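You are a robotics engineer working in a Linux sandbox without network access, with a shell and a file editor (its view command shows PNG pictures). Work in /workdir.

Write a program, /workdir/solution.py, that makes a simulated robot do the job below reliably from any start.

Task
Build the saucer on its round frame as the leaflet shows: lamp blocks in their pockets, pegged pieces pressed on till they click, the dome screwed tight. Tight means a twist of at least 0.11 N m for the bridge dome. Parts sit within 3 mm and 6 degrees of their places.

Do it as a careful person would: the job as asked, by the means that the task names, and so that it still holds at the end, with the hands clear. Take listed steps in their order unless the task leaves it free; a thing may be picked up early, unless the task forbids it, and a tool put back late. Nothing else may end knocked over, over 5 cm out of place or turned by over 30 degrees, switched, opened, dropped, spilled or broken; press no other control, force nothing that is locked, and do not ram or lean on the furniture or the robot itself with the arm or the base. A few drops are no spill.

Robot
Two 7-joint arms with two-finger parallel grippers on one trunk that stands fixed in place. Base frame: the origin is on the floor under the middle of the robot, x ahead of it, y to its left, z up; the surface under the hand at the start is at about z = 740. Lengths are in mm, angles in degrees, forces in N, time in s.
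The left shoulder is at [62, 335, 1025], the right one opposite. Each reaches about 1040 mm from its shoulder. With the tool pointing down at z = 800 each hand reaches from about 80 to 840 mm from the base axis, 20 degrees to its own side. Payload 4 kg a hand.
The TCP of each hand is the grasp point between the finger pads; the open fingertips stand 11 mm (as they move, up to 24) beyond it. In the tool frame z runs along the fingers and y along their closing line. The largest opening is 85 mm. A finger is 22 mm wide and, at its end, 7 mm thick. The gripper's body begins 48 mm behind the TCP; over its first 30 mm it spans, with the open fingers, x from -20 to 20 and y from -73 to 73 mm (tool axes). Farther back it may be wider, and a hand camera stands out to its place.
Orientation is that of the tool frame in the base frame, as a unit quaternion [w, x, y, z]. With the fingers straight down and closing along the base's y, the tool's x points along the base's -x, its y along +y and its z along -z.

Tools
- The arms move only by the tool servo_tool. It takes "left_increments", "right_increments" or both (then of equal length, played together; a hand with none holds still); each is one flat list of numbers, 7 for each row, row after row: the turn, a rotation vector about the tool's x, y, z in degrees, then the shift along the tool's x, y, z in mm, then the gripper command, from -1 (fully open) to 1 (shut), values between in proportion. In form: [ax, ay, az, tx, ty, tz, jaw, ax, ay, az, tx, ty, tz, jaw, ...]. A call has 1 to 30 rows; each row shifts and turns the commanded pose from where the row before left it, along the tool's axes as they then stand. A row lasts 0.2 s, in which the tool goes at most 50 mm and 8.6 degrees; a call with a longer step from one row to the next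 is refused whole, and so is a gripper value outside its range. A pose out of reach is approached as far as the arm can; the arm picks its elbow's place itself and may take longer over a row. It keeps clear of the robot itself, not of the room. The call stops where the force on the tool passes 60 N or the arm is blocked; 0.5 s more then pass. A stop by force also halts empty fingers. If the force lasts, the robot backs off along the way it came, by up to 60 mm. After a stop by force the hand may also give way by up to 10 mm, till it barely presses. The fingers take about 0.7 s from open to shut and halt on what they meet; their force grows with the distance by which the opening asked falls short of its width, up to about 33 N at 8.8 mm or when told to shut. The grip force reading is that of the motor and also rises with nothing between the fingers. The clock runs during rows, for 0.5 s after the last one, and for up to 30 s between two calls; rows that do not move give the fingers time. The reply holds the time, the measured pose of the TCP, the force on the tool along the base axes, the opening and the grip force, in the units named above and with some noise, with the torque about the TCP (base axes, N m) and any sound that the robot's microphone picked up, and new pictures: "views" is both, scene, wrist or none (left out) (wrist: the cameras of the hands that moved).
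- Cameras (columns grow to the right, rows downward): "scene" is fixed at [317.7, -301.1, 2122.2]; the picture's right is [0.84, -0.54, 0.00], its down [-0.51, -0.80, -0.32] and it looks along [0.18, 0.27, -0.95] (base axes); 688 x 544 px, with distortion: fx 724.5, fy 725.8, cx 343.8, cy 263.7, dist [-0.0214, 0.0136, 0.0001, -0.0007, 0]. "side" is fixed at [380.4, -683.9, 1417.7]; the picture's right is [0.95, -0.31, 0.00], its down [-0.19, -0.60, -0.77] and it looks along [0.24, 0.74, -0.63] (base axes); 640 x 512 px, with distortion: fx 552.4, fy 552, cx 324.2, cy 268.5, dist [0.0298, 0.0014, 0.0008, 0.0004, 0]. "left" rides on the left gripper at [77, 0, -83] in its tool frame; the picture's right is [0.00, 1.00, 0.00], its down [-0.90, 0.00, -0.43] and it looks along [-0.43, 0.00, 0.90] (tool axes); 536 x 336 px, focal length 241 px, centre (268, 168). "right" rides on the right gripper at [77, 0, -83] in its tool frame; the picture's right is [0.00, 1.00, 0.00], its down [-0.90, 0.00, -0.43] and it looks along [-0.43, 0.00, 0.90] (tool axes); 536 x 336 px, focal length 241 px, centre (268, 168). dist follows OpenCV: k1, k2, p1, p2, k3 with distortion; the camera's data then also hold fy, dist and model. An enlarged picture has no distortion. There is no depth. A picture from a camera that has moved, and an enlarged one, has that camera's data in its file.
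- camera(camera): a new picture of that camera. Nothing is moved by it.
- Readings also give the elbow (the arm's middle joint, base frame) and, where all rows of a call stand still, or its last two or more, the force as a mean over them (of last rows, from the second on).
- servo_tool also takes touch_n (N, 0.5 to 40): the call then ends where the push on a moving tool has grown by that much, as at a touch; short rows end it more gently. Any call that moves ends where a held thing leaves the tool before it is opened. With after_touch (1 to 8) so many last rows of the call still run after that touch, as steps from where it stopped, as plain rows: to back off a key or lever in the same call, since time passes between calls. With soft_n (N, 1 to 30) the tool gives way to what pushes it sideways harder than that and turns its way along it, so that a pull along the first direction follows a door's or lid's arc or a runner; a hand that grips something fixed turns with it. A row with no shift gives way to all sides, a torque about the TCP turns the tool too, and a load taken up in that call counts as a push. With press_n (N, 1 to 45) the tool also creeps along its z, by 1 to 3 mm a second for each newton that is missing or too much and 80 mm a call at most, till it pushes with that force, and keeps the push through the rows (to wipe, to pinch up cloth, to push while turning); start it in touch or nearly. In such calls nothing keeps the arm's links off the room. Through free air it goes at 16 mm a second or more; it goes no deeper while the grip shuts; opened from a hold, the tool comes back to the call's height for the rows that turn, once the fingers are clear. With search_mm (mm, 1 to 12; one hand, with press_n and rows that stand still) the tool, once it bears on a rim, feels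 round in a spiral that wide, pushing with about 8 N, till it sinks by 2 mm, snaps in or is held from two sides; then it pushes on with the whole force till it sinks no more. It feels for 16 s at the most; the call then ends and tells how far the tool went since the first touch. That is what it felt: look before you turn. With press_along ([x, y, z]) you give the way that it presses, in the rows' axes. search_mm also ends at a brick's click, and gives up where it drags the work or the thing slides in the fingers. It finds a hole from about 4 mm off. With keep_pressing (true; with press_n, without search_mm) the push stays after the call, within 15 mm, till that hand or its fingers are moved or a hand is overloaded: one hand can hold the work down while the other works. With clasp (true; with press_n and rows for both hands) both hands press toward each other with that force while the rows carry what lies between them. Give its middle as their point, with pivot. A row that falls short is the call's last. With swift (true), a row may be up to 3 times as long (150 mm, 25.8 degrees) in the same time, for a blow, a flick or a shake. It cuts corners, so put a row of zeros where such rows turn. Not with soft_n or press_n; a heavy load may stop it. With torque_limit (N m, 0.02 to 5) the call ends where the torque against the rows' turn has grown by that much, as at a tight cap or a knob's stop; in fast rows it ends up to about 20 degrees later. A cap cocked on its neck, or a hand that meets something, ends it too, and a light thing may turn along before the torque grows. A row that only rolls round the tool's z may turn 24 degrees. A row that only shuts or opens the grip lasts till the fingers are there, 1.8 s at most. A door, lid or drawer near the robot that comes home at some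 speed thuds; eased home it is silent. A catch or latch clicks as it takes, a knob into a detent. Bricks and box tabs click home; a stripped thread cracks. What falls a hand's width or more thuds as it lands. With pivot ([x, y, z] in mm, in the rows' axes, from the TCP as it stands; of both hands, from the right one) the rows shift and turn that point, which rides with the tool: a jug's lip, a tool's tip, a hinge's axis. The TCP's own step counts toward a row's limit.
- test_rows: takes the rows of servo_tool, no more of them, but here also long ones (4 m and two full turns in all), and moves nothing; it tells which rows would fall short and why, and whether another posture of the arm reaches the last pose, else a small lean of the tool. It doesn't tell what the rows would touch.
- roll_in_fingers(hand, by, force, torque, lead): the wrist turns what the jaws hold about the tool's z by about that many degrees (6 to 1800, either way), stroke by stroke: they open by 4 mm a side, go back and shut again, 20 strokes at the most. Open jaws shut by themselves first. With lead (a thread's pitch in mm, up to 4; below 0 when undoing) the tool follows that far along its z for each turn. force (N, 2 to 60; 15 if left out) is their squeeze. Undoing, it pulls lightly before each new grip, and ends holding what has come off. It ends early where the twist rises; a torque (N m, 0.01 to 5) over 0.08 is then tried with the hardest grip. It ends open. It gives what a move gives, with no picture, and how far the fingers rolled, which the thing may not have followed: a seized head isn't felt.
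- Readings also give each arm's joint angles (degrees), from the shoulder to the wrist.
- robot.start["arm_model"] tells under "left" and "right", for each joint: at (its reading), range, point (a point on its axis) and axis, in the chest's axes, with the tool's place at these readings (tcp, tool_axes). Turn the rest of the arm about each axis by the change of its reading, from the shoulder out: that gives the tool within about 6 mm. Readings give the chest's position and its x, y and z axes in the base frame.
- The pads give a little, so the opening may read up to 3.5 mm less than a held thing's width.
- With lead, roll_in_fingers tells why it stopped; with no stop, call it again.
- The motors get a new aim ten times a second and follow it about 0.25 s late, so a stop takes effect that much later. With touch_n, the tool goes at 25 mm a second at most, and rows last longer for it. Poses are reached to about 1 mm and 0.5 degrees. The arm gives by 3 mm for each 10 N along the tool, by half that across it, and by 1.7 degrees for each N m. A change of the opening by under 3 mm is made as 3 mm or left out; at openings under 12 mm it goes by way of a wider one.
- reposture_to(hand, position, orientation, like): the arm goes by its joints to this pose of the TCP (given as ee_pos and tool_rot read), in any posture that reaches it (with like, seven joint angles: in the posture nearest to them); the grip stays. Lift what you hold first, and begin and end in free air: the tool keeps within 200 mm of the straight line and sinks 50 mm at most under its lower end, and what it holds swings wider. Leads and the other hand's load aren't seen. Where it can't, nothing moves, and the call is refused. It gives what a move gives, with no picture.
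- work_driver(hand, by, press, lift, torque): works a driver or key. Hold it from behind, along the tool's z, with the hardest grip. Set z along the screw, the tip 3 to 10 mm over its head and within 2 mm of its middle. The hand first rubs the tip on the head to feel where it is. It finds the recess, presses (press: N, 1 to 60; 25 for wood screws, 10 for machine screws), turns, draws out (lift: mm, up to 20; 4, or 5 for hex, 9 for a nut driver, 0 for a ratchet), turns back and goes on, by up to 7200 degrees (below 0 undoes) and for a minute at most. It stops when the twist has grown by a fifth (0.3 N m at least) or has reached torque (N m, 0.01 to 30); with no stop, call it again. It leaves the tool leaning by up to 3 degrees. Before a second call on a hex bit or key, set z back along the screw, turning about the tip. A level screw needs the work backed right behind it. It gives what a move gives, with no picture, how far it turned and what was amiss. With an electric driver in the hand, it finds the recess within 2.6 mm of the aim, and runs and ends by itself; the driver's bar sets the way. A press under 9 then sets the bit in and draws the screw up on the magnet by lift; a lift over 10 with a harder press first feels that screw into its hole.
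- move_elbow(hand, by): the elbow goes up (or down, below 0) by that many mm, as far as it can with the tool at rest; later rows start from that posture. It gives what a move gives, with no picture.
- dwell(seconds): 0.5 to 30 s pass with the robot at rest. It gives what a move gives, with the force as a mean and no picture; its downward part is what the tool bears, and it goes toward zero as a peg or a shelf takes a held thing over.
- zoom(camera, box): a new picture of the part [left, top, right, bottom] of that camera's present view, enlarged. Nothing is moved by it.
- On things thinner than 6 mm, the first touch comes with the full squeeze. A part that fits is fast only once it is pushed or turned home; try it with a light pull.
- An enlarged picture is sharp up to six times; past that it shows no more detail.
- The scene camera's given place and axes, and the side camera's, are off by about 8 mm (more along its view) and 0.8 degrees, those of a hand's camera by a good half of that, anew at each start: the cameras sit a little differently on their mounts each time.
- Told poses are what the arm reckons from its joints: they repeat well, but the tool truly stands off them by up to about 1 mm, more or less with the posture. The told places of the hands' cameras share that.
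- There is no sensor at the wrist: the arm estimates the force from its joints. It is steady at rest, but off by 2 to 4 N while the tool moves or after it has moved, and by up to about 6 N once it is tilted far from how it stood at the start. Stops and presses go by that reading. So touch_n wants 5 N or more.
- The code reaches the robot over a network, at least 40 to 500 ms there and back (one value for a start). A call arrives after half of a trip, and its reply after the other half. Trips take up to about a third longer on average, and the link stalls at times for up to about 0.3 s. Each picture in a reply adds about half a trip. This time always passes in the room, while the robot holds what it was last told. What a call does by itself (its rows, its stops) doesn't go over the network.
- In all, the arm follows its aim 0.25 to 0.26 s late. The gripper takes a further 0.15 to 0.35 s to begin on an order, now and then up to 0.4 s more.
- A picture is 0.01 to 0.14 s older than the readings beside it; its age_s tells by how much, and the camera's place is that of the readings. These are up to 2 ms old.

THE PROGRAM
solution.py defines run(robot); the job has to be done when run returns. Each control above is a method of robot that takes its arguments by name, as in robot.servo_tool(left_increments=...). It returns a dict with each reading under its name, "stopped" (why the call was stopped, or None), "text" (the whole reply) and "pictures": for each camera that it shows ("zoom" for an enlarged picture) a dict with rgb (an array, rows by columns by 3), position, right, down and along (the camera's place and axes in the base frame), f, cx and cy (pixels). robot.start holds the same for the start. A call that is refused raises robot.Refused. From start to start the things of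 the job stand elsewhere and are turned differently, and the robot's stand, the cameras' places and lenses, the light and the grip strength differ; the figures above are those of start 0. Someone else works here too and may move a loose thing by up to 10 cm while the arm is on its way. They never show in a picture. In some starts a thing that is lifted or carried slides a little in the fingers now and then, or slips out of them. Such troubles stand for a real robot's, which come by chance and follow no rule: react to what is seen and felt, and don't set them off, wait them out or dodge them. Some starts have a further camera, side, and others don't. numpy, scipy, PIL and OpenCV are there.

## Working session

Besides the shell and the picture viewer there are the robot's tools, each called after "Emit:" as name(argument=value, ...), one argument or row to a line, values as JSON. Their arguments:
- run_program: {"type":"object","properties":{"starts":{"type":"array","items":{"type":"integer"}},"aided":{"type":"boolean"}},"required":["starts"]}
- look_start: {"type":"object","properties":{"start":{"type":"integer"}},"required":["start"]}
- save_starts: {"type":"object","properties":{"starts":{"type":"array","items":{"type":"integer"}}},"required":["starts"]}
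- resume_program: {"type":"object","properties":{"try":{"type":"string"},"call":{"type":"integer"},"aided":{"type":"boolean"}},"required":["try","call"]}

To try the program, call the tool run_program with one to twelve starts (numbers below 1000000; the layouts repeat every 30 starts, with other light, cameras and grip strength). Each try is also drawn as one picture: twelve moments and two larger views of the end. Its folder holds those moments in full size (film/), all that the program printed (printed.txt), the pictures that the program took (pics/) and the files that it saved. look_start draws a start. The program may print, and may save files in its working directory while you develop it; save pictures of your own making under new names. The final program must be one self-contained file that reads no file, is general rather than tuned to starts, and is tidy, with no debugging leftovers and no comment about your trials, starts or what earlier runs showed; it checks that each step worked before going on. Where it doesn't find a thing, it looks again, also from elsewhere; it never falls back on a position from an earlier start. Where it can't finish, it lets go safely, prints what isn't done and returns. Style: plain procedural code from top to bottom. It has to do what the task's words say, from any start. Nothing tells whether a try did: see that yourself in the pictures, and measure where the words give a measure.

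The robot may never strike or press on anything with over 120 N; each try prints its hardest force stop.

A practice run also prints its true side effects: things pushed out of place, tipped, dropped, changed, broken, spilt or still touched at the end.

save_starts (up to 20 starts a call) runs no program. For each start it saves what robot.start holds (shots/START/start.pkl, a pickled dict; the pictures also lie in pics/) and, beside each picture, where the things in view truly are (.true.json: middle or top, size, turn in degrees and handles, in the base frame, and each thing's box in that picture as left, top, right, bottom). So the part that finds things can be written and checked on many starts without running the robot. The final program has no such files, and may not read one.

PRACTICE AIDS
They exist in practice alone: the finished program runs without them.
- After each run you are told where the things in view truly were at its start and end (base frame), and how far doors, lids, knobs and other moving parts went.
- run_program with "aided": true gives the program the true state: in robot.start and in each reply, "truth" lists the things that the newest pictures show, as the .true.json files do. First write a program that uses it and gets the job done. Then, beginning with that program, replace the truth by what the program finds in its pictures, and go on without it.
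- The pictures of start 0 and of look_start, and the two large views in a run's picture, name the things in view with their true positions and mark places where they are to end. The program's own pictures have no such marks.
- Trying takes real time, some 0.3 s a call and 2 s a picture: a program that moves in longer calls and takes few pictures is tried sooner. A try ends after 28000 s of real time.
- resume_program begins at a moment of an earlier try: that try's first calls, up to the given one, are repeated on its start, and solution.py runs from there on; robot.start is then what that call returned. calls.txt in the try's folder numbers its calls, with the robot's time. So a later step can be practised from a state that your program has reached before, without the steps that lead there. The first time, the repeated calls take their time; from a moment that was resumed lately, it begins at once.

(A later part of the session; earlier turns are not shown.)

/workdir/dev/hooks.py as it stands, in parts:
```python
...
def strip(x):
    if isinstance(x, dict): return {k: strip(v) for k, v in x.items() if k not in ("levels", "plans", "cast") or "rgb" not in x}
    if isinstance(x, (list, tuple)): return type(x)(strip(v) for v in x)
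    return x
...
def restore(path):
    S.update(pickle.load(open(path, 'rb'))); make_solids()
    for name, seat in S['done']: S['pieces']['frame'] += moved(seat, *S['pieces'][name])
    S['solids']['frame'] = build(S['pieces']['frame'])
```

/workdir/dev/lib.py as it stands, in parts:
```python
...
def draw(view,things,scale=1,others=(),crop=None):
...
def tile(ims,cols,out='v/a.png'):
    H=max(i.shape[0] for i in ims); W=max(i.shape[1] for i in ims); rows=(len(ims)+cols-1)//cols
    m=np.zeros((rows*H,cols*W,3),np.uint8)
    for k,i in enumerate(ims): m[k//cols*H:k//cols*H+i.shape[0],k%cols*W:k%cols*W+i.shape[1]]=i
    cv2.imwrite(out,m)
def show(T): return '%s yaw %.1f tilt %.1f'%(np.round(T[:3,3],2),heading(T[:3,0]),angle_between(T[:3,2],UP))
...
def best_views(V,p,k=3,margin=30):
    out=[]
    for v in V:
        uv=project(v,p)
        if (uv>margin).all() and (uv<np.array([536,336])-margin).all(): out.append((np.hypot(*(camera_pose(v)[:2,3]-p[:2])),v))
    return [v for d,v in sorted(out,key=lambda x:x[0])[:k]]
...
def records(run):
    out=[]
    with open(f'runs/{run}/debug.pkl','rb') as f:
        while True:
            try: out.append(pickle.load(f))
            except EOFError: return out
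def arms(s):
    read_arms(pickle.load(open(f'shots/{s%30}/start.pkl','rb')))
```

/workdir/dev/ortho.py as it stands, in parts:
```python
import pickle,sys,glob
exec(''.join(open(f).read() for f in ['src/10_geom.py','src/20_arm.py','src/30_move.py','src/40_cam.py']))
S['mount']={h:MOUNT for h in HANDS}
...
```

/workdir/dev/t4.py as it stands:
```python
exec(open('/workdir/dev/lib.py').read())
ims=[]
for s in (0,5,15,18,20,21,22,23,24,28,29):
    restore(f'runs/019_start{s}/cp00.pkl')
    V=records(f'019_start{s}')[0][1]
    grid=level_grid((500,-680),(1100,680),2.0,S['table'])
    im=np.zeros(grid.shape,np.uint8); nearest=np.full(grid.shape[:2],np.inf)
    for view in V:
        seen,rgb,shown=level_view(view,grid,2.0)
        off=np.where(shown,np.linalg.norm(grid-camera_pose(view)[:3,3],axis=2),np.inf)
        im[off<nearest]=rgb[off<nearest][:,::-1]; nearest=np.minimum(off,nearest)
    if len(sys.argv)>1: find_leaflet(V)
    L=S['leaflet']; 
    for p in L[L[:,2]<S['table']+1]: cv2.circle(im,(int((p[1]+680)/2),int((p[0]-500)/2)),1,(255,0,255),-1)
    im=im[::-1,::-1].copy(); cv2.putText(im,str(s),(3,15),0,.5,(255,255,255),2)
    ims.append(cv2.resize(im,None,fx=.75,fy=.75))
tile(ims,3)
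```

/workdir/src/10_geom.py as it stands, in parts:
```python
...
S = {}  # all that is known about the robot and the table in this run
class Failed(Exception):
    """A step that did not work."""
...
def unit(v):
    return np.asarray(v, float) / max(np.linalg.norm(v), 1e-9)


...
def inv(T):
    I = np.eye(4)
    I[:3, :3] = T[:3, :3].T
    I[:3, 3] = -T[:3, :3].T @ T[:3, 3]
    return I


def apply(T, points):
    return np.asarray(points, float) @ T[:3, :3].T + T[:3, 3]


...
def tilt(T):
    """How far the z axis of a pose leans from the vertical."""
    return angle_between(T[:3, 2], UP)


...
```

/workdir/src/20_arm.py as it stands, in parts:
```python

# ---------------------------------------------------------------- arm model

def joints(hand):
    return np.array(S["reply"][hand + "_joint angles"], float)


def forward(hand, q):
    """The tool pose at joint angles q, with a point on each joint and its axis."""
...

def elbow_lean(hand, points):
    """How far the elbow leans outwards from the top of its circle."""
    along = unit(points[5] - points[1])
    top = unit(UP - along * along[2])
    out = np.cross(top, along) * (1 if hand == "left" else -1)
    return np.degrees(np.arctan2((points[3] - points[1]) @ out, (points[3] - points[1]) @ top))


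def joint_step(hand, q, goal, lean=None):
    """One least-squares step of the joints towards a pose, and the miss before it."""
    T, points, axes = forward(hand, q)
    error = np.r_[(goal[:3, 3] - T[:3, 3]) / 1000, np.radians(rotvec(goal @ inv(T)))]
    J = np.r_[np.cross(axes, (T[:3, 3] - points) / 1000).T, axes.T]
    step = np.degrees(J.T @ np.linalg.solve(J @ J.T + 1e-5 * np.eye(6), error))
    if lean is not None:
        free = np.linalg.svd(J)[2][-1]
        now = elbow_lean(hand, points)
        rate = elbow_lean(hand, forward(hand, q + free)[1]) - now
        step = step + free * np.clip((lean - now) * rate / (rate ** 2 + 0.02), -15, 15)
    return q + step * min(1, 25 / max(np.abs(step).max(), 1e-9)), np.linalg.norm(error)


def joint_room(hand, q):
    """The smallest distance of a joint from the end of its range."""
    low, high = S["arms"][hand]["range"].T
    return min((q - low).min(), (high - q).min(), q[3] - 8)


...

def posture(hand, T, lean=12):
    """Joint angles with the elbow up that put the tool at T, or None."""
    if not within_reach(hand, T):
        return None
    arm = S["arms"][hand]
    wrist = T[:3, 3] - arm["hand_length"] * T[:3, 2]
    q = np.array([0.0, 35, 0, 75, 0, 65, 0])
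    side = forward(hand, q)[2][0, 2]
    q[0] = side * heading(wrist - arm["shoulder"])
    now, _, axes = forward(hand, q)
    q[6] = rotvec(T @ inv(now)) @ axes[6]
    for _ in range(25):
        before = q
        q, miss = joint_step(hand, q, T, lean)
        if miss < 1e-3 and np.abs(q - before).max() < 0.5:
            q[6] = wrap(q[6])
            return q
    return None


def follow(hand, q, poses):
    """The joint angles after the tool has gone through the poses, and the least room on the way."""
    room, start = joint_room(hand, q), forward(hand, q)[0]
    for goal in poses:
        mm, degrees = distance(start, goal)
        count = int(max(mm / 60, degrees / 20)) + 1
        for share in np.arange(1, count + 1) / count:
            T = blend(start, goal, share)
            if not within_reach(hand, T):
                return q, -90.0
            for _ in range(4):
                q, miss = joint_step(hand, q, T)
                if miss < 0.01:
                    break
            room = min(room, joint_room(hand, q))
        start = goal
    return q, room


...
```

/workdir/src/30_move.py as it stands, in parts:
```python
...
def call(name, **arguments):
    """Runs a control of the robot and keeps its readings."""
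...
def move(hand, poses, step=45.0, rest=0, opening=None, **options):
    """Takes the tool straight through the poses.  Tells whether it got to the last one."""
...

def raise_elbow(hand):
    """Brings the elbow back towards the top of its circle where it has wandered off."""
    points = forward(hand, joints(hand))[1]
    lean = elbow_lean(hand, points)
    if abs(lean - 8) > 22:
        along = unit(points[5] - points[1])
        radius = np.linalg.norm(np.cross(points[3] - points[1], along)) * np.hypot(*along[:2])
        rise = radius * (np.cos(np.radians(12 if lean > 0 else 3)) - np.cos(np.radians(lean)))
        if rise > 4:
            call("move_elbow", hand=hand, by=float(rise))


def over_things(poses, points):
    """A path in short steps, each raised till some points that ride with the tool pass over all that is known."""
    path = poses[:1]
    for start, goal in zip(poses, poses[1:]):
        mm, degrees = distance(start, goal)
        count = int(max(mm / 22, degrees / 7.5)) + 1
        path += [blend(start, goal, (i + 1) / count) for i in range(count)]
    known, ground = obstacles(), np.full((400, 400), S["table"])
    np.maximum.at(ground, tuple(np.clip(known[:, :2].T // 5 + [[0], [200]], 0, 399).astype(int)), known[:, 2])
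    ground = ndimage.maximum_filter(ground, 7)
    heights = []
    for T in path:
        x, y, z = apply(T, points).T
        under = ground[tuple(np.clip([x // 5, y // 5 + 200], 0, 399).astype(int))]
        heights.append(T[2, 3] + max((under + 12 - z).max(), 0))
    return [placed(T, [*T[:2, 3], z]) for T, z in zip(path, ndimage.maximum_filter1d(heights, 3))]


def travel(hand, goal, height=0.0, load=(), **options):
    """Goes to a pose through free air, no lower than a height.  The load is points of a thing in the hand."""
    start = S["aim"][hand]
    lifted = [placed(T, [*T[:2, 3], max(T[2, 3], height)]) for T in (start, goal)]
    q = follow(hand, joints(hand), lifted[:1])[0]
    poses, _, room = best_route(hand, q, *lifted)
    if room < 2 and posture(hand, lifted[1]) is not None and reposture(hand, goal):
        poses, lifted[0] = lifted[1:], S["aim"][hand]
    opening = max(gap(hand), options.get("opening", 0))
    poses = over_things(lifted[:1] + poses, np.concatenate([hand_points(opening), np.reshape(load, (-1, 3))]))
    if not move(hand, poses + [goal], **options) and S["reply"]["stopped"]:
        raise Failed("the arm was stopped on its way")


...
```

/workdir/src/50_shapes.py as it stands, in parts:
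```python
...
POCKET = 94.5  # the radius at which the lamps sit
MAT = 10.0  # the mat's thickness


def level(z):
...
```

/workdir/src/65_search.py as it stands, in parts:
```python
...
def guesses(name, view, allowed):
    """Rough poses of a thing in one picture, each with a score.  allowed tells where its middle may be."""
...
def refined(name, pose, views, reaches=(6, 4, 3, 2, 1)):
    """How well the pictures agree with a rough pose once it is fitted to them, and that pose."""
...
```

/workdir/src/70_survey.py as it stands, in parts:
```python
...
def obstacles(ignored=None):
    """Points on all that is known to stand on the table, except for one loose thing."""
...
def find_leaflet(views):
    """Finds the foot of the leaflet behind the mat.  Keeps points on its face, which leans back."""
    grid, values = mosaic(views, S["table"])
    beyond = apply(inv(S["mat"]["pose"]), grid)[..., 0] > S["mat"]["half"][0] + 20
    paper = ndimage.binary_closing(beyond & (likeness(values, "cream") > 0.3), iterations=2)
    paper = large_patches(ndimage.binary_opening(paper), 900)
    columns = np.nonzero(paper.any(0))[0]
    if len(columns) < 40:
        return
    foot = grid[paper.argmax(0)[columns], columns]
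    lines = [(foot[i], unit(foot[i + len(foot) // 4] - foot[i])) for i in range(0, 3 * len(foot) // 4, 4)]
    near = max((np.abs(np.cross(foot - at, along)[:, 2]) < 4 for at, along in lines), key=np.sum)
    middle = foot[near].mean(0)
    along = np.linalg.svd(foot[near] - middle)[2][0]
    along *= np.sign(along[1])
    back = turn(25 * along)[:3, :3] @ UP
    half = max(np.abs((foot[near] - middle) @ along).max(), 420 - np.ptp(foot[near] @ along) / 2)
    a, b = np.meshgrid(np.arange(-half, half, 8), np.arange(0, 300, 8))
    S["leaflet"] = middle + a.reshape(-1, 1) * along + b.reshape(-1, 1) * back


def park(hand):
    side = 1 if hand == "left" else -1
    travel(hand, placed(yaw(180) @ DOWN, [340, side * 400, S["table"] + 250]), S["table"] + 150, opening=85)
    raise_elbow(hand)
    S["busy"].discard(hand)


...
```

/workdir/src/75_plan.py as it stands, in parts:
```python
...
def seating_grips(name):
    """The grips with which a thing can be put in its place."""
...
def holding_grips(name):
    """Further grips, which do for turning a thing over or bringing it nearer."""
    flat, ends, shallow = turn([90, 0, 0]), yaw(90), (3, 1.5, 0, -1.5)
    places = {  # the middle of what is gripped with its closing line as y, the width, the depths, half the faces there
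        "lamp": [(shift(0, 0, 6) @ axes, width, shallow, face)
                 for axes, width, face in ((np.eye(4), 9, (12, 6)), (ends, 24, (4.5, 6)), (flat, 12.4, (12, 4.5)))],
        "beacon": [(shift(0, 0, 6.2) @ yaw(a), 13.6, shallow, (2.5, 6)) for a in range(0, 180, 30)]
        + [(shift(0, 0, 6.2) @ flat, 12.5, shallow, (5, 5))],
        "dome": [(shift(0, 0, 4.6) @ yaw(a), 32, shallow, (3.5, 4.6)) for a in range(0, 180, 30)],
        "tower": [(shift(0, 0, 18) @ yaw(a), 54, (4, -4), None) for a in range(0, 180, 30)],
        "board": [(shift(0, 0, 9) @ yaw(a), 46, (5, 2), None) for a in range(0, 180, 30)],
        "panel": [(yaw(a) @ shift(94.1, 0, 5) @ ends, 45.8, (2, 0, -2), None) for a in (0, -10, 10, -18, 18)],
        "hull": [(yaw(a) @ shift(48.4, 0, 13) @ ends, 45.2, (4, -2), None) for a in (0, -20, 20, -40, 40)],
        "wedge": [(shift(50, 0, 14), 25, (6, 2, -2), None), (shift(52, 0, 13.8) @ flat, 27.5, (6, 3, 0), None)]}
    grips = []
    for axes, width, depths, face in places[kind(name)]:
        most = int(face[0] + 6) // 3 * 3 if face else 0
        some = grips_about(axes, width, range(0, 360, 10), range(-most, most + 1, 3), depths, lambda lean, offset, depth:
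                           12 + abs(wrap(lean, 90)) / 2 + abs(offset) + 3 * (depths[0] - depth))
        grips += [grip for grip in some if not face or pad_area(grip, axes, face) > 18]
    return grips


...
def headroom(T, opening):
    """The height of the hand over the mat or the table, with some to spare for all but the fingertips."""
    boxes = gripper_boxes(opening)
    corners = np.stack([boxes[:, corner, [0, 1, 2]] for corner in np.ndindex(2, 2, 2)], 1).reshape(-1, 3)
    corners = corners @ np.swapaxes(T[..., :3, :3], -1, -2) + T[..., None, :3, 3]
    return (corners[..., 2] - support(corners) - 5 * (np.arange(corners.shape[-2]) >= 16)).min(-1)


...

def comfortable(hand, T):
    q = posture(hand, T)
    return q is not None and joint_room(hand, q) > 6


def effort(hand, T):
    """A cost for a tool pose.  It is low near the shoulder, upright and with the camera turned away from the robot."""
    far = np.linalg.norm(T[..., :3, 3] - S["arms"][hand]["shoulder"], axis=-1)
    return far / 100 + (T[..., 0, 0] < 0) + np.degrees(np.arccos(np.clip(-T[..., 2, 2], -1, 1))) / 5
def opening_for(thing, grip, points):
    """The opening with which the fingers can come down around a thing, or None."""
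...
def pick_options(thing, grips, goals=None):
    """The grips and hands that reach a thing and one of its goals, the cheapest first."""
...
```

```bash
cd /workdir && cat > dev/presses.py <<'E'
import sys,glob,re,collections
stat=collections.defaultdict(list)
for pat in sys.argv[1:]:
  for f in sorted(glob.glob(f'/workdir/runs/{pat}*/printed.txt')+glob.glob(f'/workdir/runs/{pat}*/notes.txt')):
    name=None; al=None; hand=None
    for l in open(f):
        m=re.match(r'\d+ (.*) t \d',l)
        if m: name=m.group(1)
        l=l.strip()
        if l.startswith('align'): al=l
        if l.startswith('touch'): t=l
        if l.startswith('press') and name and name not in ('lamp','tower','dome'):
            stat[name].append(('snap' in l,f.split('/')[-2],al,t[:70],re.sub(r"the | tool went since the first touch",'',l)[:90]))
for n,v in stat.items():
    print(n,sum(x[0] for x in v),len(v))
    for x in v:
        if not x[0]: print('    ',*x[1:])
E
python3 dev/presses.py 018 019 | cut -c1-220 | head -60
```

```text
board 13 13
yellow panel 12 12
blue panel 12 13
     018_start11 align 1.5 9.73 1.27 touch True [0.8, -0.3, 9.6] [-2.7, -1.1, 0.4] [] 528.9 press ['left: [-1.9, 1.4, -4.8]'] [-1.9, 0.0, 1.0] 46.4 541.8
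red panel 12 12
black panel 12 12
orange panel 12 13
     019_start0 align 0.45 9.76 0.14 touch True [0.62, 0.23, 6.47] [1.6, 0.3, 0.7] [] 844.7 press ['left: [-3.0, -1.1, 0.4]'] [3.0, -2.1, -1.0] 46.0 852.8
green panel 12 12
teal hull 12 12
white hull 11 19
     019_start21 align 0.73 18.25 0.4 touch True [-0.39, -0.34, 5.84] [-0.3, -0.4, 1.2] [] 830.7 press ['left: [3.9, 3.8, -7.2]'] [-0.5, 0.1, 3.2] 44.7 844.0
     019_start21 align 0.62 17.93 0.67 touch True [0.68, 0.05, 5.22] [0.3, -1.0, 2.0] [] 853.1 press ['left: [-1.1, 0.5, -5.8]'] [-0.6, 0.4, 2.2] 44.7 858.9
     019_start23 align 0.41 17.5 0.31 touch True [0.29, 0.28, 4.98] [1.0, 0.7, 2.7] [] 1303.6 press ['right: [-1.5, -1.3, -1.4]'] [1.1, 1.2, 0.3] 45.2 1311.5
     019_start23 align 0.25 17.98 0.4 touch True [-0.3, 0.97, 5.3] [1.1, -0.7, 3.4] [] 1323.3 press ['right: [-1.6, -2.7, 0.7]'] [10.7, -1.7, 6.5] 45.2 1340.8
     019_start23 align 0.25 17.98 0.4 touch True [-0.3, 0.97, 5.3] [1.1, -0.7, 3.4] [] 1323.3 press ['left: [0.7, 1.3, -2.0]'] [3.2, 1.0, 4.5] 45.2 1393.4
     019_start23 align 0.25 17.98 0.4 touch True [-0.3, 0.97, 5.3] [1.1, -0.7, 3.4] [] 1323.3 press ['left: [0.8, 2.5, -0.5]'] [2.3, -0.4, 6.6] 44.9 1504.7
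     019_start23 align 0.25 17.98 0.4 touch True [-0.3, 0.97, 5.3] [1.1, -0.7, 3.4] [] 1323.3 press ['left: [2.6, 2.9, 0.1]'] [-8.3, 1.1, 9.6] 44.9 1550.9
     019_start23 align 0.25 17.98 0.4 touch True [-0.3, 0.97, 5.3] [1.1, -0.7, 3.4] [] 1323.3 press ['left: [-3.2, 1.0, -0.8]'] [-0.7, -2.5, 5.4] 44.9 1662.1
purple hull 10 26
     019_start23 align 4.17 20.89 1.41 touch True [2.0, 0.3, 8.7] [1.2, 2.0, 2.0] [] 1714.6 press ['right: [-0.1, 0.0, -0.7]'] [2.1, -2.0, 8.1] 46.9 1732.1
     019_start23 align 0.79 18.16 0.5 touch True [0.43, 0.68, 10.17] [-0.5, 1.9, 0.9] [] 1747.0 press ['right: [3.2, 1.1, -0.2]'] [2.3, 2.0, 7.6] 46.9 1764.5
     019_start23 align 3.04 20.78 0.6 touch True [-0.9, 0.6, 10.8] [-0.8, 0.6, 1.6] [] 1821.6 press ['right: [-1.0, 0.7, 0.6]'] [-1.7, -0.2, 8.6] 46.2 1839.0
     019_start23 align 2.6 23.42 1.93 touch True [0.3, -0.1, 17.1] [-2.8, 1.7, 0.0] [] 1951.0 press ['right: [0.2, -0.5, -6.8]'] [-1.8, 0.8, -0.8] 46.9 1966.0
     019_start23 align 1.83 20.67 0.7 touch True [5.19, 0.83, 16.93] [0.6, 1.4, -0.7] [] 2020.2 press ['right: [0.2, -2.7, -2.1]'] [-1.3, 8.0, 5.9] 46.2 2037.8
     019_start23 align 1.83 20.67 0.7 touch True [5.19, 0.83, 16.93] [0.6, 1.4, -0.7] [] 2020.2 press ['left: [-0.9, 1.9, 0.0]'] [0.2, -1.6, 1.1] 45.2 2131.1
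     019_start23 align 1.83 20.67 0.7 touch True [5.19, 0.83, 16.93] [0.6, 1.4, -0.7] [] 2020.2 press ['left: [-0.5, 0.9, 0.2]'] [0.7, -3.4, -0.3] 44.9 2162.2
     019_start23 align 1.83 20.67 0.7 touch True [5.19, 0.83, 16.93] [0.6, 1.4, -0.7] [] 2020.2 press ['left: [0.9, 0.9, -0.3]'] [2.7, -3.6, 6.1] 44.5 2253.8
     019_start23 align 1.83 20.67 0.7 touch True [5.19, 0.83, 16.93] [0.6, 1.4, -0.7] [] 2020.2 press ['left: [-0.1, 0.6, 0.1]'] [0.2, -3.6, 0.7] 44.9 2287.4
     019_start23 align 1.83 20.67 0.7 touch True [5.19, 0.83, 16.93] [0.6, 1.4, -0.7] [] 2020.2 press ['left: [1.3, 1.2, -0.8]'] [-8.6, -0.6, 9.7] 44.9 2391.3
     019_start23 align 1.83 20.67 0.7 touch True [5.19, 0.83, 16.93] [0.6, 1.4, -0.7] [] 2020.2 press ['left: [0.3, 0.1, -0.4]'] [1.5, -2.3, -0.4] 44.9 2434.1
     019_start23 align 1.83 20.67 0.7 touch True [5.19, 0.83, 16.93] [0.6, 1.4, -0.7] [] 2020.2 press ['left: [-0.9, 0.7, 0.4]'] [1.5, -3.8, -3.0] 44.9 2516.2
     019_start23 align 1.83 20.67 0.7 touch True [5.19, 0.83, 16.93] [0.6, 1.4, -0.7] [] 2020.2 press ['left: [-0.7, 1.0, 0.5]'] [0.4, -2.3, 0.1] 44.9 2546.9
     019_start23 align 1.83 20.67 0.7 touch True [5.19, 0.83, 16.93] [0.6, 1.4, -0.7] [] 2020.2 press ['left: [-0.8, 1.2, -0.1]'] [-2.6, -3.6, 11.1] 44.9 2635.9
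     019_start23 align 1.83 20.67 0.7 touch True [5.19, 0.83, 16.93] [0.6, 1.4, -0.7] [] 2020.2 press ['left: [-0.4, 1.0, 0.0]'] [0.9, -2.6, 0.0] 44.9 2671.7
     019_start29 align 0.67 18.11 0.25 touch True [0.59, -0.11, 15.01] [-1.7, -0.3, 2.0] [] 1071.1 press ['right: [-0.5, -0.3, -9.4]'] [-1.8, -0.1, 3.6] 45.2 1076.2
wedge 10 11
     019_start5 align 0.52 31.57 0.4 touch True [0.16, -0.19, 6.64] [-1.3, 0.3, 1.6] [] 1094.5 press ['right: [3.9, 1.5, -2.9]'] [-1.7, -3.2, 8.1] 25.8 1111.9
beacon 10 10
```

```bash
cd /workdir && for n in "white hull" "purple hull" "wedge"; do echo == $n; for r in runs/018* runs/019*; do awk -v n="$n" '/^[0-9]+ .* t [0-9]/{on=index($0,n)>0} on&&/touch True/{t=$3$4$5" "$NF} on&&/press/{p=$0; sub(/.*touch: /,"",p); tp=$NF} on&&/^    end/{print FILENAME, t, substr(p,1,40), tp, $2$3$4}' $r/printed.txt; done | sed 's/runs.//;s/.printed.txt//' | grep -v start23; done
```

```text
== white hull
018_start11 [0.01,0.58,5.6] 888.6 [0.0, -0.7, -5.6]', 'heard: snap'] [-1.1 892.5 [0.31,-0.12,-0.3]
018_start2 [-0.24,0.66,4.99] 919.0 [-0.3, -0.9, -5.1]', 'heard: snap'] [0.0 926.6 [-0.54,-0.04,-0.41]
019_start0 [0.29,-0.17,5.26] 1092.8 [-0.1, 0.2, -5.4]', 'heard: snap'] [0.0, 1096.7 [0.29,0.33,-0.54]
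019_start15 [-0.36,0.64,4.91] 920.0 [-0.5, -1.1, -4.7]', 'heard: snap'] [0.4 928.2 [-0.96,-0.36,-0.29]
019_start20 [0.04,0.5,5.04] 1146.6 [0.0, -0.4, -5.1]', 'heard: snap'] [2.6, 1152.6 [-0.16,0.3,-0.46]
019_start21 [-0.39,-0.34,5.84] 830.7 [3.9, 3.8, -7.2]'] [-0.5, 0.1, 3.2] 44.7 844.0 [3.61,3.16,-1.56]
019_start21 [0.68,0.05,5.22] 853.1 [-1.1, 0.5, -5.8]'] [-0.6, 0.4, 2.2] 44. 858.9 [-0.42,0.75,-0.58]
019_start21 [0.17,-0.2,5.3] 912.3 [-0.2, -0.1, -5.5]', 'heard: snap'] [0.3 915.8 [0.07,-0.2,-0.6]
019_start22 [0.04,0.48,5.33] 1161.3 [-0.2, -0.1, -5.4]', 'heard: snap'] [1.2 1170.5 [0.04,0.28,-0.67]
019_start24 [0.08,0.57,5.44] 1385.4 [-0.2, -0.3, -5.3]', 'heard: snap'] [0.6 1399.1 [-0.12,-0.03,-0.56]
019_start28 [0.49,0.04,5.29] 1289.1 [-0.3, -0.2, -5.1]', 'heard: snap'] [0.4 1295.2 [0.09,0.14,-0.11]
019_start29 [0.41,0.04,5.98] 1025.8 [-0.5, -0.8, -6.3]', 'heard: snap'] [-1. 1034.0 [-0.39,-0.96,-0.92]
019_start5 [0.18,0.26,5.18] 993.1 [-0.2, 0.1, -5.4]', 'heard: snap'] [-0.3 1001.6 [0.18,0.36,-0.52]
== purple hull
018_start11 [0.19,0.06,13.12] 923.4 [0.1, 0.2, -7.4]', 'heard: snap'] [-0.6, 927.5 [0.49,-0.04,-1.08]
018_start2 [0.69,0.12,14.22] 956.5 [-0.1, -0.1, -14.7]', 'heard: snap'] [1. 962.8 [0.49,0.12,-0.68]
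019_start0 [-0.28,-0.75,6.05] 1168.7 [-0.4, 0.6, -6.0]', 'heard: snap'] [1.2, 1173.8 [-0.38,-0.25,-0.75]
019_start15 [0.11,-0.51,5.12] 1003.1 [0.0, 0.5, -5.3]', 'heard: snap'] [0.5,  1010.4 [0.11,0.19,-0.58]
019_start20 [0.14,0.14,5.53] 1187.3 [0.2, 0.1, -5.4]', 'heard: snap'] [2.3,  1192.3 [0.34,0.14,-0.57]
019_start21 [0.19,-0.04,4.99] 945.8 [0.0, 0.0, -5.2]', 'heard: snap'] [-1.2, 954.4 [0.19,-0.04,-0.51]
019_start24 [0.32,-0.09,5.04] 1431.4 [0.1, 0.3, -5.3]', 'heard: snap'] [-0.6, 1436.1 [0.52,0.21,-0.76]
019_start28 [-0.37,-0.15,4.69] 1327.9 [0.5, 0.1, -5.1]', 'heard: snap'] [0.8,  1338.1 [0.23,0.05,-0.61]
019_start29 [0.59,-0.11,15.01] 1071.1 [-0.5, -0.3, -9.4]'] [-1.8, -0.1, 3.6] 4 1076.2 [0.29,-0.61,5.41]
019_start29 [-0.43,0.18,14.38] 1084.6 [0.3, -0.6, -15.8]', 'heard: snap'] [0.9 1088.8 [0.17,-0.42,-1.52]
019_start5 [0.14,-0.28,5.47] 1044.8 [-0.2, 0.4, -5.3]', 'heard: snap'] [0.2, 1050.4 [0.14,0.12,-0.53]
== wedge
018_start11 [0.62,-0.45,6.6] 970.7 [-1.4, -0.2, -6.8]', 'heard: snap'] [-0. 975.6 [-0.38,-0.75,-0.3]
018_start2 [0.36,0.14,7.07] 1072.7 [-0.8, -0.1, -7.1]', 'heard: snap'] [1.7 1077.8 [-0.64,0.14,-0.13]
019_start0 [1.43,0.48,6.35] 1216.4 [-0.4, -0.1, -6.5]', 'heard: snap'] [-0. 1220.5 [1.03,0.48,-0.65]
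019_start15 [0.94,-0.03,5.45] 1052.9 [-1.0, -0.7, -5.7]', 'heard: snap'] [-0. 1062.3 [0.04,-0.73,-0.35]
019_start20 [0.35,0.31,6.53] 1358.3 [-0.4, 0.1, -6.6]', 'heard: snap'] [3.3, 1362.3 [0.15,0.51,-0.17]
019_start21 [0.38,0.25,5.33] 996.5 [0.1, 0.0, -5.6]', 'heard: snap'] [-0.1, 1000.3 [0.28,0.25,-0.47]
019_start24 [-0.1,0.41,7.38] 1472.3 [-0.1, 0.5, -6.7]', 'heard: snap'] [0.6, 1476.1 [0.1,0.91,0.38]
019_start28 [0.6,-0.04,6.16] 1374.6 [-0.7, 0.1, -5.1]', 'heard: snap'] [0.8, 1380.7 [0.1,0.26,0.46]
019_start29 [-0.28,0.15,7.14] 1137.2 [-0.1, -0.4, -7.2]', 'heard: snap'] [-3. 1141.5 [-0.18,-0.05,-0.76]
019_start5 [0.16,-0.19,6.64] 1094.5 [3.9, 1.5, -2.9]'] [-1.7, -3.2, 8.1] 25. 1111.9 [4.06,1.11,3.74]
019_start5 [-0.31,0.09,4.55] 1126.8 [-4.3, -0.6, -5.1]', 'heard: snap'] [-3. 1133.1 [-4.41,-0.71,-0.75]
```

```bash
cd /workdir && awk '/^6 board/,/^7 /' runs/019_start24/printed.txt | grep -v "found [a-z]* \(panel\|hull\)\|found tower\|found dome\|found wedge\|found beacon"| cut -c1-170 | head -40; grep -n -B2 "no way" runs/019_start28/printed.txt | cut -c1-150 | head -30; grep -n -B2 "no way" runs/019_start23/printed.txt | cut -c1-150 | head
```

```text
6 board t 496.3 cpu 43
    frame 0.84 [519.57, 10.41, 749.22] -0.04
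    inspect beacon right 0.88 [0.88, 0.88, 0.58, 0.56, 0.53, 0.52, 0.49, 0.46] [678.89, -201.56, 745.65] 0.63
    reposture_to left
    reposture_to right
    frame 0.82 [519.75, 10.16, 749.6] -0.03
board: it was not found
    frame 0.82 [519.71, 10.34, 749.3] -0.03
    inspect beacon right 0.88 [0.88, 0.88, 0.54, 0.54, 0.53, 0.53, 0.49, 0.46] [679.02, -201.49, 746.13] 1.27
    reposture_to left
    reposture_to right
    frame 0.82 [519.72, 10.37, 749.52] -0.1
board: it was not found
    frame 0.85 [519.71, 10.34, 749.18] -0.03
    reposture_to left
    reposture_to right
    frame 0.82 [519.86, 10.18, 749.32] -0.09
    inspect board left 0.37 [0.37, 0.34, 0.33, 0.33, 0.32, 0.28] [421.79, 27.63, 767.06] 31.3
board: it was not found
    move_elbow left
    frame 0.8 [519.78, 10.45, 749.24] -0.07
    inspect beacon right 0.91 [0.91, 0.91, 0.59, 0.59, 0.56, 0.55, 0.51, 0.51] [678.94, -201.71, 746.04] 0.26
    inspect board right 0.3 [0.3, 0.29, 0.29, 0.29, 0.27] [543.15, -93.83, 769.05] 31.94
    reposture_to left
    reposture_to right
    frame 0.85 [519.88, 10.32, 749.03] -0.04
    inspect board right 0.8 [0.8, 0.64, 0.64, 0.62, 0.62, 0.4, 0.4, 0.32] [517.09, -415.39, 753.84] 29.47
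    mat 0.78 [0.0, -0.04, -0.0]
    found board 0.45 [517.09, -415.39, 753.86] 29.49
    inspect board right 0.8 [0.8, 0.63, 0.62, 0.62, 0.62, 0.41, 0.41, 0.31] [516.94, -415.41, 753.67] 29.43
    mat 0.8 [0.0, 0.0, -0.0]
    sits 425.71 -12.75 146.13
    pregrasp right 0 32 29.42 0.89 [0.05, 0.32, 0.19]
    down None [-0.04, 0.21, -0.32] [-1.8, -0.6, 0.6]
    gap 16.0 16 [-0.5, 0.0, 1.3]
    held 16.0 0.82 [-0.46, 0.08, -0.11] [-0.34, -0.39, 0.12]
    held 16.0 0.74 [-0.04, -0.04, 0.08] [-0.08, 0.02, -0.1]
    frame 0.91 [0.14, -0.01, 0.17] 0.09
    align 1.35 61.14 0.56
    held 16.0 0.73 [0.02, 0.03, 0.04] [-0.1, 0.05, 0.05]
124-    mat 0.74 [0.26, 0.0, -0.04]
125-    sits 279.15 -14.6 104.38
126:lamp: no way to grip it was found
--
168-    mat 0.76 [-0.06, -0.0, 0.04]
169-    sits 279.21 -15.16 90.05
170:lamp: no way to grip it was found
--
173-    mat 0.79 [0.08, 0.0, 0.02]
174-    sits 279.18 -15.79 90.05
175:lamp: no way to grip it was found
--
195-    mat 0.83 [0.3, 0.0, -0.01]
196-    sits 279.41 -15.22 90.05
197:lamp: no way to grip it was found
--
199-    mat 0.81 [0.15, 0.0, 0.03]
200-    sits 279.43 -15.28 90.06
201:lamp: no way to grip it was found
--
222-    mat 0.81 [-0.03, 0.0, -0.03]
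223-    sits 278.67 -15.28 90.06
224:lamp: no way to grip it was found
--
227-    mat 0.82 [-0.15, -0.0, 0.0]
228-    sits 278.83 -15.11 90.05
229:lamp: no way to grip it was found
--
250-    mat 0.82 [0.12, 0.0, -0.01]
251-    sits 278.96 -15.09 90.05
37-    inspect lamp left 0.69 [0.65, 0.62, 0.56, 0.53, 0.5, 0.5, 0.46] [487.85, 105.81, 754.43] 99.58
38-    sits 87.1 -4.0 110.64
39:lamp: no way to grip it was found
40-    inspect lamp left 0.71 [0.66, 0.58, 0.55, 0.51, 0.5, 0.48, 0.47] [487.83, 105.8, 754.79] 99.48
41-    sits 87.16 -3.59 110.68
42:lamp: no way to grip it was found
```

```bash
cd /workdir/dev && grep -n "^[0-9]* .* t \|no way\|detour" ../runs/019_start28/printed.txt | head -24; cat > t3.py <<'E'
exec(open('/workdir/dev/lib.py').read())
restore('runs/019_start24/cp00.pkl'); arms(24)
R=records('019_start24')
sol=S['solids']['board']
ims=[]
V=R[0][1]
f=[r for r in R if r[0]=='found' and r[1]=='board'][0]
for sc,p in f[2][:24]: print(round(sc,2),apply(p,sol['centre']).round(1),round(tilt(p)))
I=[r for r in R if r[0]=='inspect' and r[1]=='board'][-1]
P=I[3][0][1]; print(show(P))
for v in best_views(V,np.array([517,-415,755.]),2,5): ims.append(draw(v,[(sol,P)],2,crop=(536,336)))
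for v in best_views(V,np.array([517,-415,755.]),1,5): ims.append(draw(v,[],1))
for v in V:
    g=guesses('board',v,lambda p: np.hypot(*(p-[517,-415,0])[:,:2].T)<30); print([round(x[0],2) for x in g])
print(refined('board',P,V)[0])
for v in I[2]: ims.append(draw(v,[(sol,P)]))
restore('runs/019_start28/cp00.pkl'); arms(28)
R=records('019_start28'); sol=S['solids']['lamp']
I=[r for r in R if r[0]=='inspect' and r[1]=='lamp' and r[-1]['done']==5]
for r in I[1:2]+I[-2:-1]:
  print(show(r[3][0][1]))
  for v in r[2]: ims.append(draw(v,[(sol,r[3][0][1])]))
tile(ims,3)
E
python3 t3.py
```

```text
33:0 lamp t 170.7 cpu 28
51:1 lamp t 207.8 cpu 30
75:2 lamp t 265.0 cpu 32
94:3 lamp t 304.1 cpu 33
98:    detour [('right', 24, 21.0, [375.0, -71.0, 749.0], 0)]
122:4 lamp t 370.6 cpu 37
126:lamp: no way to grip it was found
166:5 lamp t 502.3 cpu 63
170:lamp: no way to grip it was found
175:lamp: no way to grip it was found
197:lamp: no way to grip it was found
201:lamp: no way to grip it was found
224:lamp: no way to grip it was found
229:lamp: no way to grip it was found
252:lamp: no way to grip it was found
256:lamp: no way to grip it was found
279:    detour [('left', 24, 39.5, [373.0, -80.0, 751.0], 20)]
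304:6 board t 927.0 cpu 157
325:7 yellow panel t 971.3 cpu 159
345:8 blue panel t 1019.2 cpu 161
365:9 red panel t 1058.0 cpu 162
384:10 black panel t 1098.3 cpu 163
404:11 orange panel t 1137.4 cpu 165
424:12 green panel t 1177.3 cpu 166
0.38 [ 414.6 -395.9  758.5] 4
0.38 [ 414.5 -395.9  758.5] 4
0.37 [ 412.7 -396.3  760.5] 27
0.37 [ 463.7 -204.5  761. ] 31
0.37 [ 415.4 -395.8  758.4] 2
0.36 [ 409.6 -396.5  761. ] 26
0.35 [ 404.  -390.   760.4] 32
0.35 [ 414.5 -392.7  757.8] 34
0.35 [ 414.  -396.4  761. ] 35
0.35 [ 413.5 -392.6  757.8] 34
0.29 [490.9 158.  761.2] 30
[ 516.9  -410.97  745.73] yaw 148.6 tilt 29.4
[]
[]
[]
[]
[]
[]
[]
[]
[]
[np.float64(0.5), np.float64(0.47), np.float64(0.41), np.float64(0.35), np.float64(0.55), np.float64(0.49)]
[]
[]
0.8118835783897772
[ 323.71 -283.48  743.72] yaw 114.4 tilt 89.6
[ 323.64 -283.35  743.35] yaw 113.5 tilt 88.3
```

View /workdir/v/a.png

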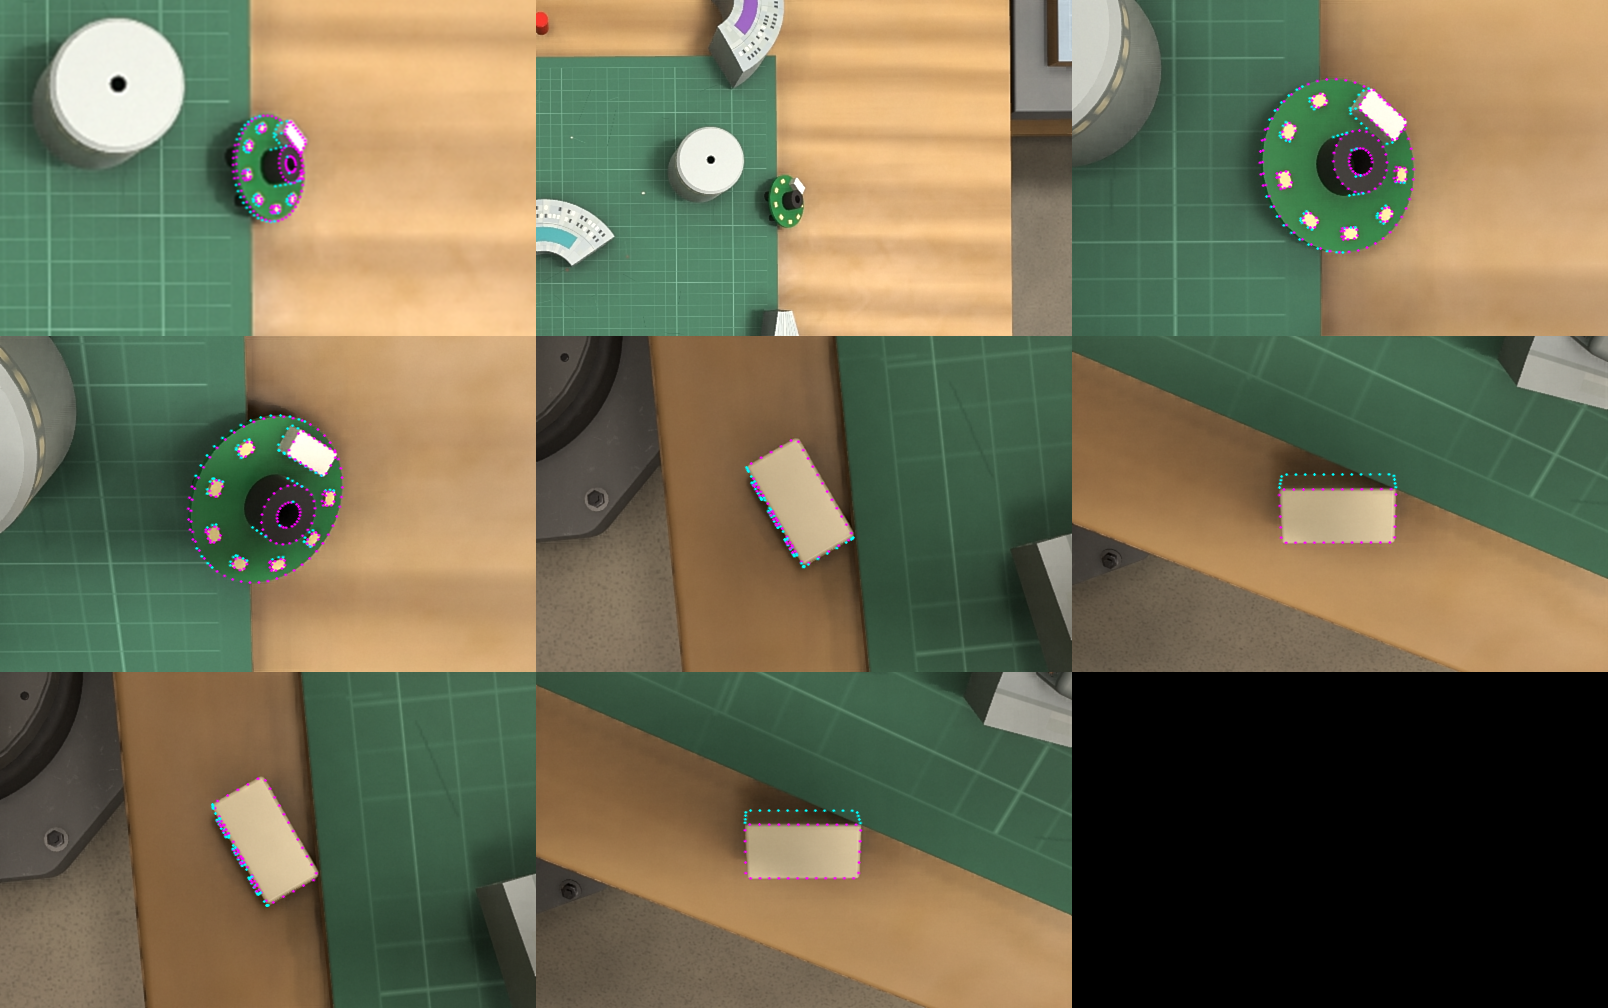

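```bash
cd /workdir/dev && cat > t5.py <<'E'
exec(open('/workdir/dev/lib.py').read())
restore('runs/019_start28/cp05.pkl'); arms(28)
th=[t for t in S['loose'] if t['name']=='lamp'][0]
print(show(th['pose']), S['mat'], th['pose'])
G=seating_grips('lamp')+holding_grips('lamp')
pts=obstacles(th)
opts=pick_options(th,G); print(len(G),len(opts))
import collections
c=collections.Counter()
for w in opts:
    T=th['pose']@w['pose']
    o=opening_for(th,w,pts); cf=comfortable(w['hand'],T)
    c[(w['hand'],w['width'],o is not None,cf)]+=1
    if o is not None: print(w['hand'],w['width'],round(180-tilt(T)),round(headroom(T,o),1),w['cost'],cf, (lambda q: None if q is None else q.round())(posture(w['hand'],T)))
print(c)
picks=th['pose']@np.array([g['pose'] for g in G])
for width in (9,12.4,24):
    m=np.array([g['width']==width for g in G])&(picks[:,2,2]<-.4)
    if m.any():
        h=headroom(picks[m],width+6); print(width,m.sum(),np.sort(h)[::-1][:10].round(1))
E
python3 t5.py | tail -40
```

```text
[ 323.77 -283.65  744.09] yaw 114.0 tilt 90.0 {'pose': array([[  1.  ,  -0.  ,  -0.  , 488.51],
       [  0.  ,   1.  ,  -0.  ,  11.  ],
       [  0.  ,   0.  ,   1.  , 749.29],
       [  0.  ,   0.  ,   0.  ,   1.  ]]), 'half': array([159.5, 418.5])} [[  -0.41    0.     -0.91  323.77]
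 [   0.91   -0.     -0.41 -283.65]
 [   0.     -1.     -0.    744.09]
 [   0.      0.      0.      1.  ]]
8382 66
Counter({('left', 24, False, np.True_): 54, ('right', 24, False, np.True_): 7, ('right', 24, False, np.False_): 5})
12.4 1124 [-1.  -1.  -1.2 -1.2 -2.2 -2.2 -2.3 -2.3 -2.4 -2.4]
24 728 [5.3 5.3 4.8 4.8 4.3 4.  4.  3.8 3.8 3.8]
```

```bash
cd /workdir && cp -r src dev/src_019 && python3 - <<'E'
import re
def sub(f,a,b,c=1):
    s=open(f).read(); assert s.count(a)>=1,(f,a); open(f,'w').write(s.replace(a,b) if c==0 else s.replace(a,b,c))
# ---- arm
f='src/20_arm.py'
sub(f,'''# ---------------------------------------------------------------- arm model

''','''# ---------------------------------------------------------------- arm model

LEAN = 6  # how far the elbows are kept leaning outwards


''')
sub(f,'def posture(hand, T, lean=12):','def posture(hand, T):')
sub(f,'q, miss = joint_step(hand, q, T, lean)\n        if miss < 1e-3','q, miss = joint_step(hand, q, T, LEAN)\n        if miss < 1e-3')
sub(f,'''def follow(hand, q, poses):
    """The joint angles after the tool has gone through the poses, and the least room on the way."""''','''def follow(hand, q, poses, lean=LEAN):
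    """The joint angles after the tool has gone through the poses, and the least room on the way.

    Without a lean, the elbow wanders as it does when the arm is left to itself.
    """''')
sub(f,'q, miss = joint_step(hand, q, T)\n','q, miss = joint_step(hand, q, T, lean)\n')
sub(f,'''def elbow_lean(hand, points):
    """How far the elbow leans outwards from the top of its circle."""
''','''def elbow_lean(hand, q):
    """How far the elbow leans outwards from the top of its circle."""
    points = forward(hand, q)[1]
''')
sub(f,'''        now = elbow_lean(hand, points)
        rate = elbow_lean(hand, forward(hand, q + free)[1]) - now''','''        now = elbow_lean(hand, q)
        rate = elbow_lean(hand, q + free) - now''')
f='src/30_move.py'
s=open(f).read()
a=s.index('def raise_elbow'); b=s.index('def over_things')
s=s[:a]+'''def raise_elbow(hand):
    """Brings the elbow back towards the top of its circle where it has wandered off."""
    points, lean = forward(hand, joints(hand))[1], elbow_lean(hand, joints(hand))
    along = unit(points[5] - points[1])
    radius = np.linalg.norm(np.cross(points[3] - points[1], along)) * np.hypot(*along[:2])
    rise = radius * (np.cos(np.radians(LEAN)) - np.cos(np.radians(lean)))
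    if abs(lean) > 18 and rise > 4:
        call("move_elbow", hand=hand, by=float(rise))


def swing(hand, poses, rest=0, **options):
    """Takes the tool through many poses, in stretches between which the elbow is brought back up."""
    while poses:
        raise_elbow(hand)
        q, count = joints(hand), 0
        while count < len(poses) and (count < 4 or count > len(poses) - 3 or abs(elbow_lean(hand, q)) < 26):
            q = follow(hand, q, poses[count:count + 1], None)[0]
            count += 1
        stretch, poses = poses[:count], poses[count:]
        if not move(hand, stretch, rest=0 if poses else rest, **options) and S["reply"]["stopped"]:
            raise Failed("the arm was stopped on its way")


'''+s[b:]
s=s.replace('''    if not move(hand, poses + [goal], **options) and S["reply"]["stopped"]:
        raise Failed("the arm was stopped on its way")
''','''    swing(hand, poses + [goal], **options)
''')
open(f,'w').write(s)
f='src/70_survey.py'
sub(f,'''    raise_elbow(hand)
    S["busy"].discard(hand)''','''    S["busy"].discard(hand)''')
f='src/75_plan.py'
sub(f,'''def comfortable(hand, T):
    q = posture(hand, T)
    return q is not None and joint_room(hand, q) > 6
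''','''def comfortable(hand, T):
    """Whether the arm can hold the tool at T with its joints clear of their ends and all of it clear of the wall."""
    q = posture(hand, T)
    if q is None or joint_room(hand, q) < 6:
        return False
    points = np.concatenate([forward(hand, q)[1][3:], apply(T, [[0, 0, -50], [60, 0, -130]])])
    return apply(inv(S["mat"]["pose"]), points)[:, 1].max() < S["mat"]["half"][1] + WALL - 80
''')
sub(f,'most = int(face[0] + 6) // 3 * 3 if face else 0','most = int(max(face) + 9) // 3 * 3 if face else 0')
sub('src/50_shapes.py',"MAT = 10.0  # the mat's thickness\n","MAT = 10.0  # the mat's thickness\nWALL = 210.0  # how far the table reaches beyond the mat's left edge; there is a wall\n")
# ---- leaflet
f='src/70_survey.py'
sub(f,'''    near = max((np.abs(np.cross(foot - at, along)[:, 2]) < 4 for at, along in lines), key=np.sum)
''','''    near = max((np.abs(np.cross(foot - at, along)[:, 2]) < 4 for at, along in lines), key=np.sum)
    near = max((near & (foot[:, 1] >= y) & (foot[:, 1] < y + 430) for y in foot[near, 1]), key=np.sum)
''')
sub(f,'''    half = max(np.abs((foot[near] - middle) @ along).max(), 420 - np.ptp(foot[near] @ along) / 2)
    a, b = np.meshgrid(np.arange(-half, half, 8), np.arange(0, 300, 8))
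''','''    seen = (foot[near] - middle) @ along
    a, b = np.meshgrid(np.arange(seen.max() - 430, seen.min() + 430, 8), np.arange(0, 300, 8))
''')
E
cd dev && python3 t4.py 1 && python3 t5.py | tail -8
```

```text
right 24 20 5.3 43.0 True [  7.  38.  -8. 123.  13.  40.  -2.]
left 24 20 3.9 38.5 True [ 57.  67.  -5.  47. -16.  69. 104.]
right 24 20 5.3 43.0 False [  7.  38.  -8. 123.  13.  40. 178.]
left 24 20 5.3 43.0 True [ 57.  67.  -5.  47. -16.  69. -76.]
left 24 20 5.3 43.0 True [ 57.  67.  -5.  47. -16.  69. 104.]
Counter({('left', 24, False, np.True_): 73, ('left', 24, True, np.True_): 18, ('right', 24, False, np.True_): 10, ('right', 24, False, False): 10, ('right', 24, True, np.True_): 6, ('right', 24, True, False): 6})
12.4 1124 [-1.  -1.  -1.2 -1.2 -2.2 -2.2 -2.3 -2.3 -2.4 -2.4]
24 872 [5.3 5.3 5.3 5.3 5.2 5.2 5.  5.  4.9 4.8]
```

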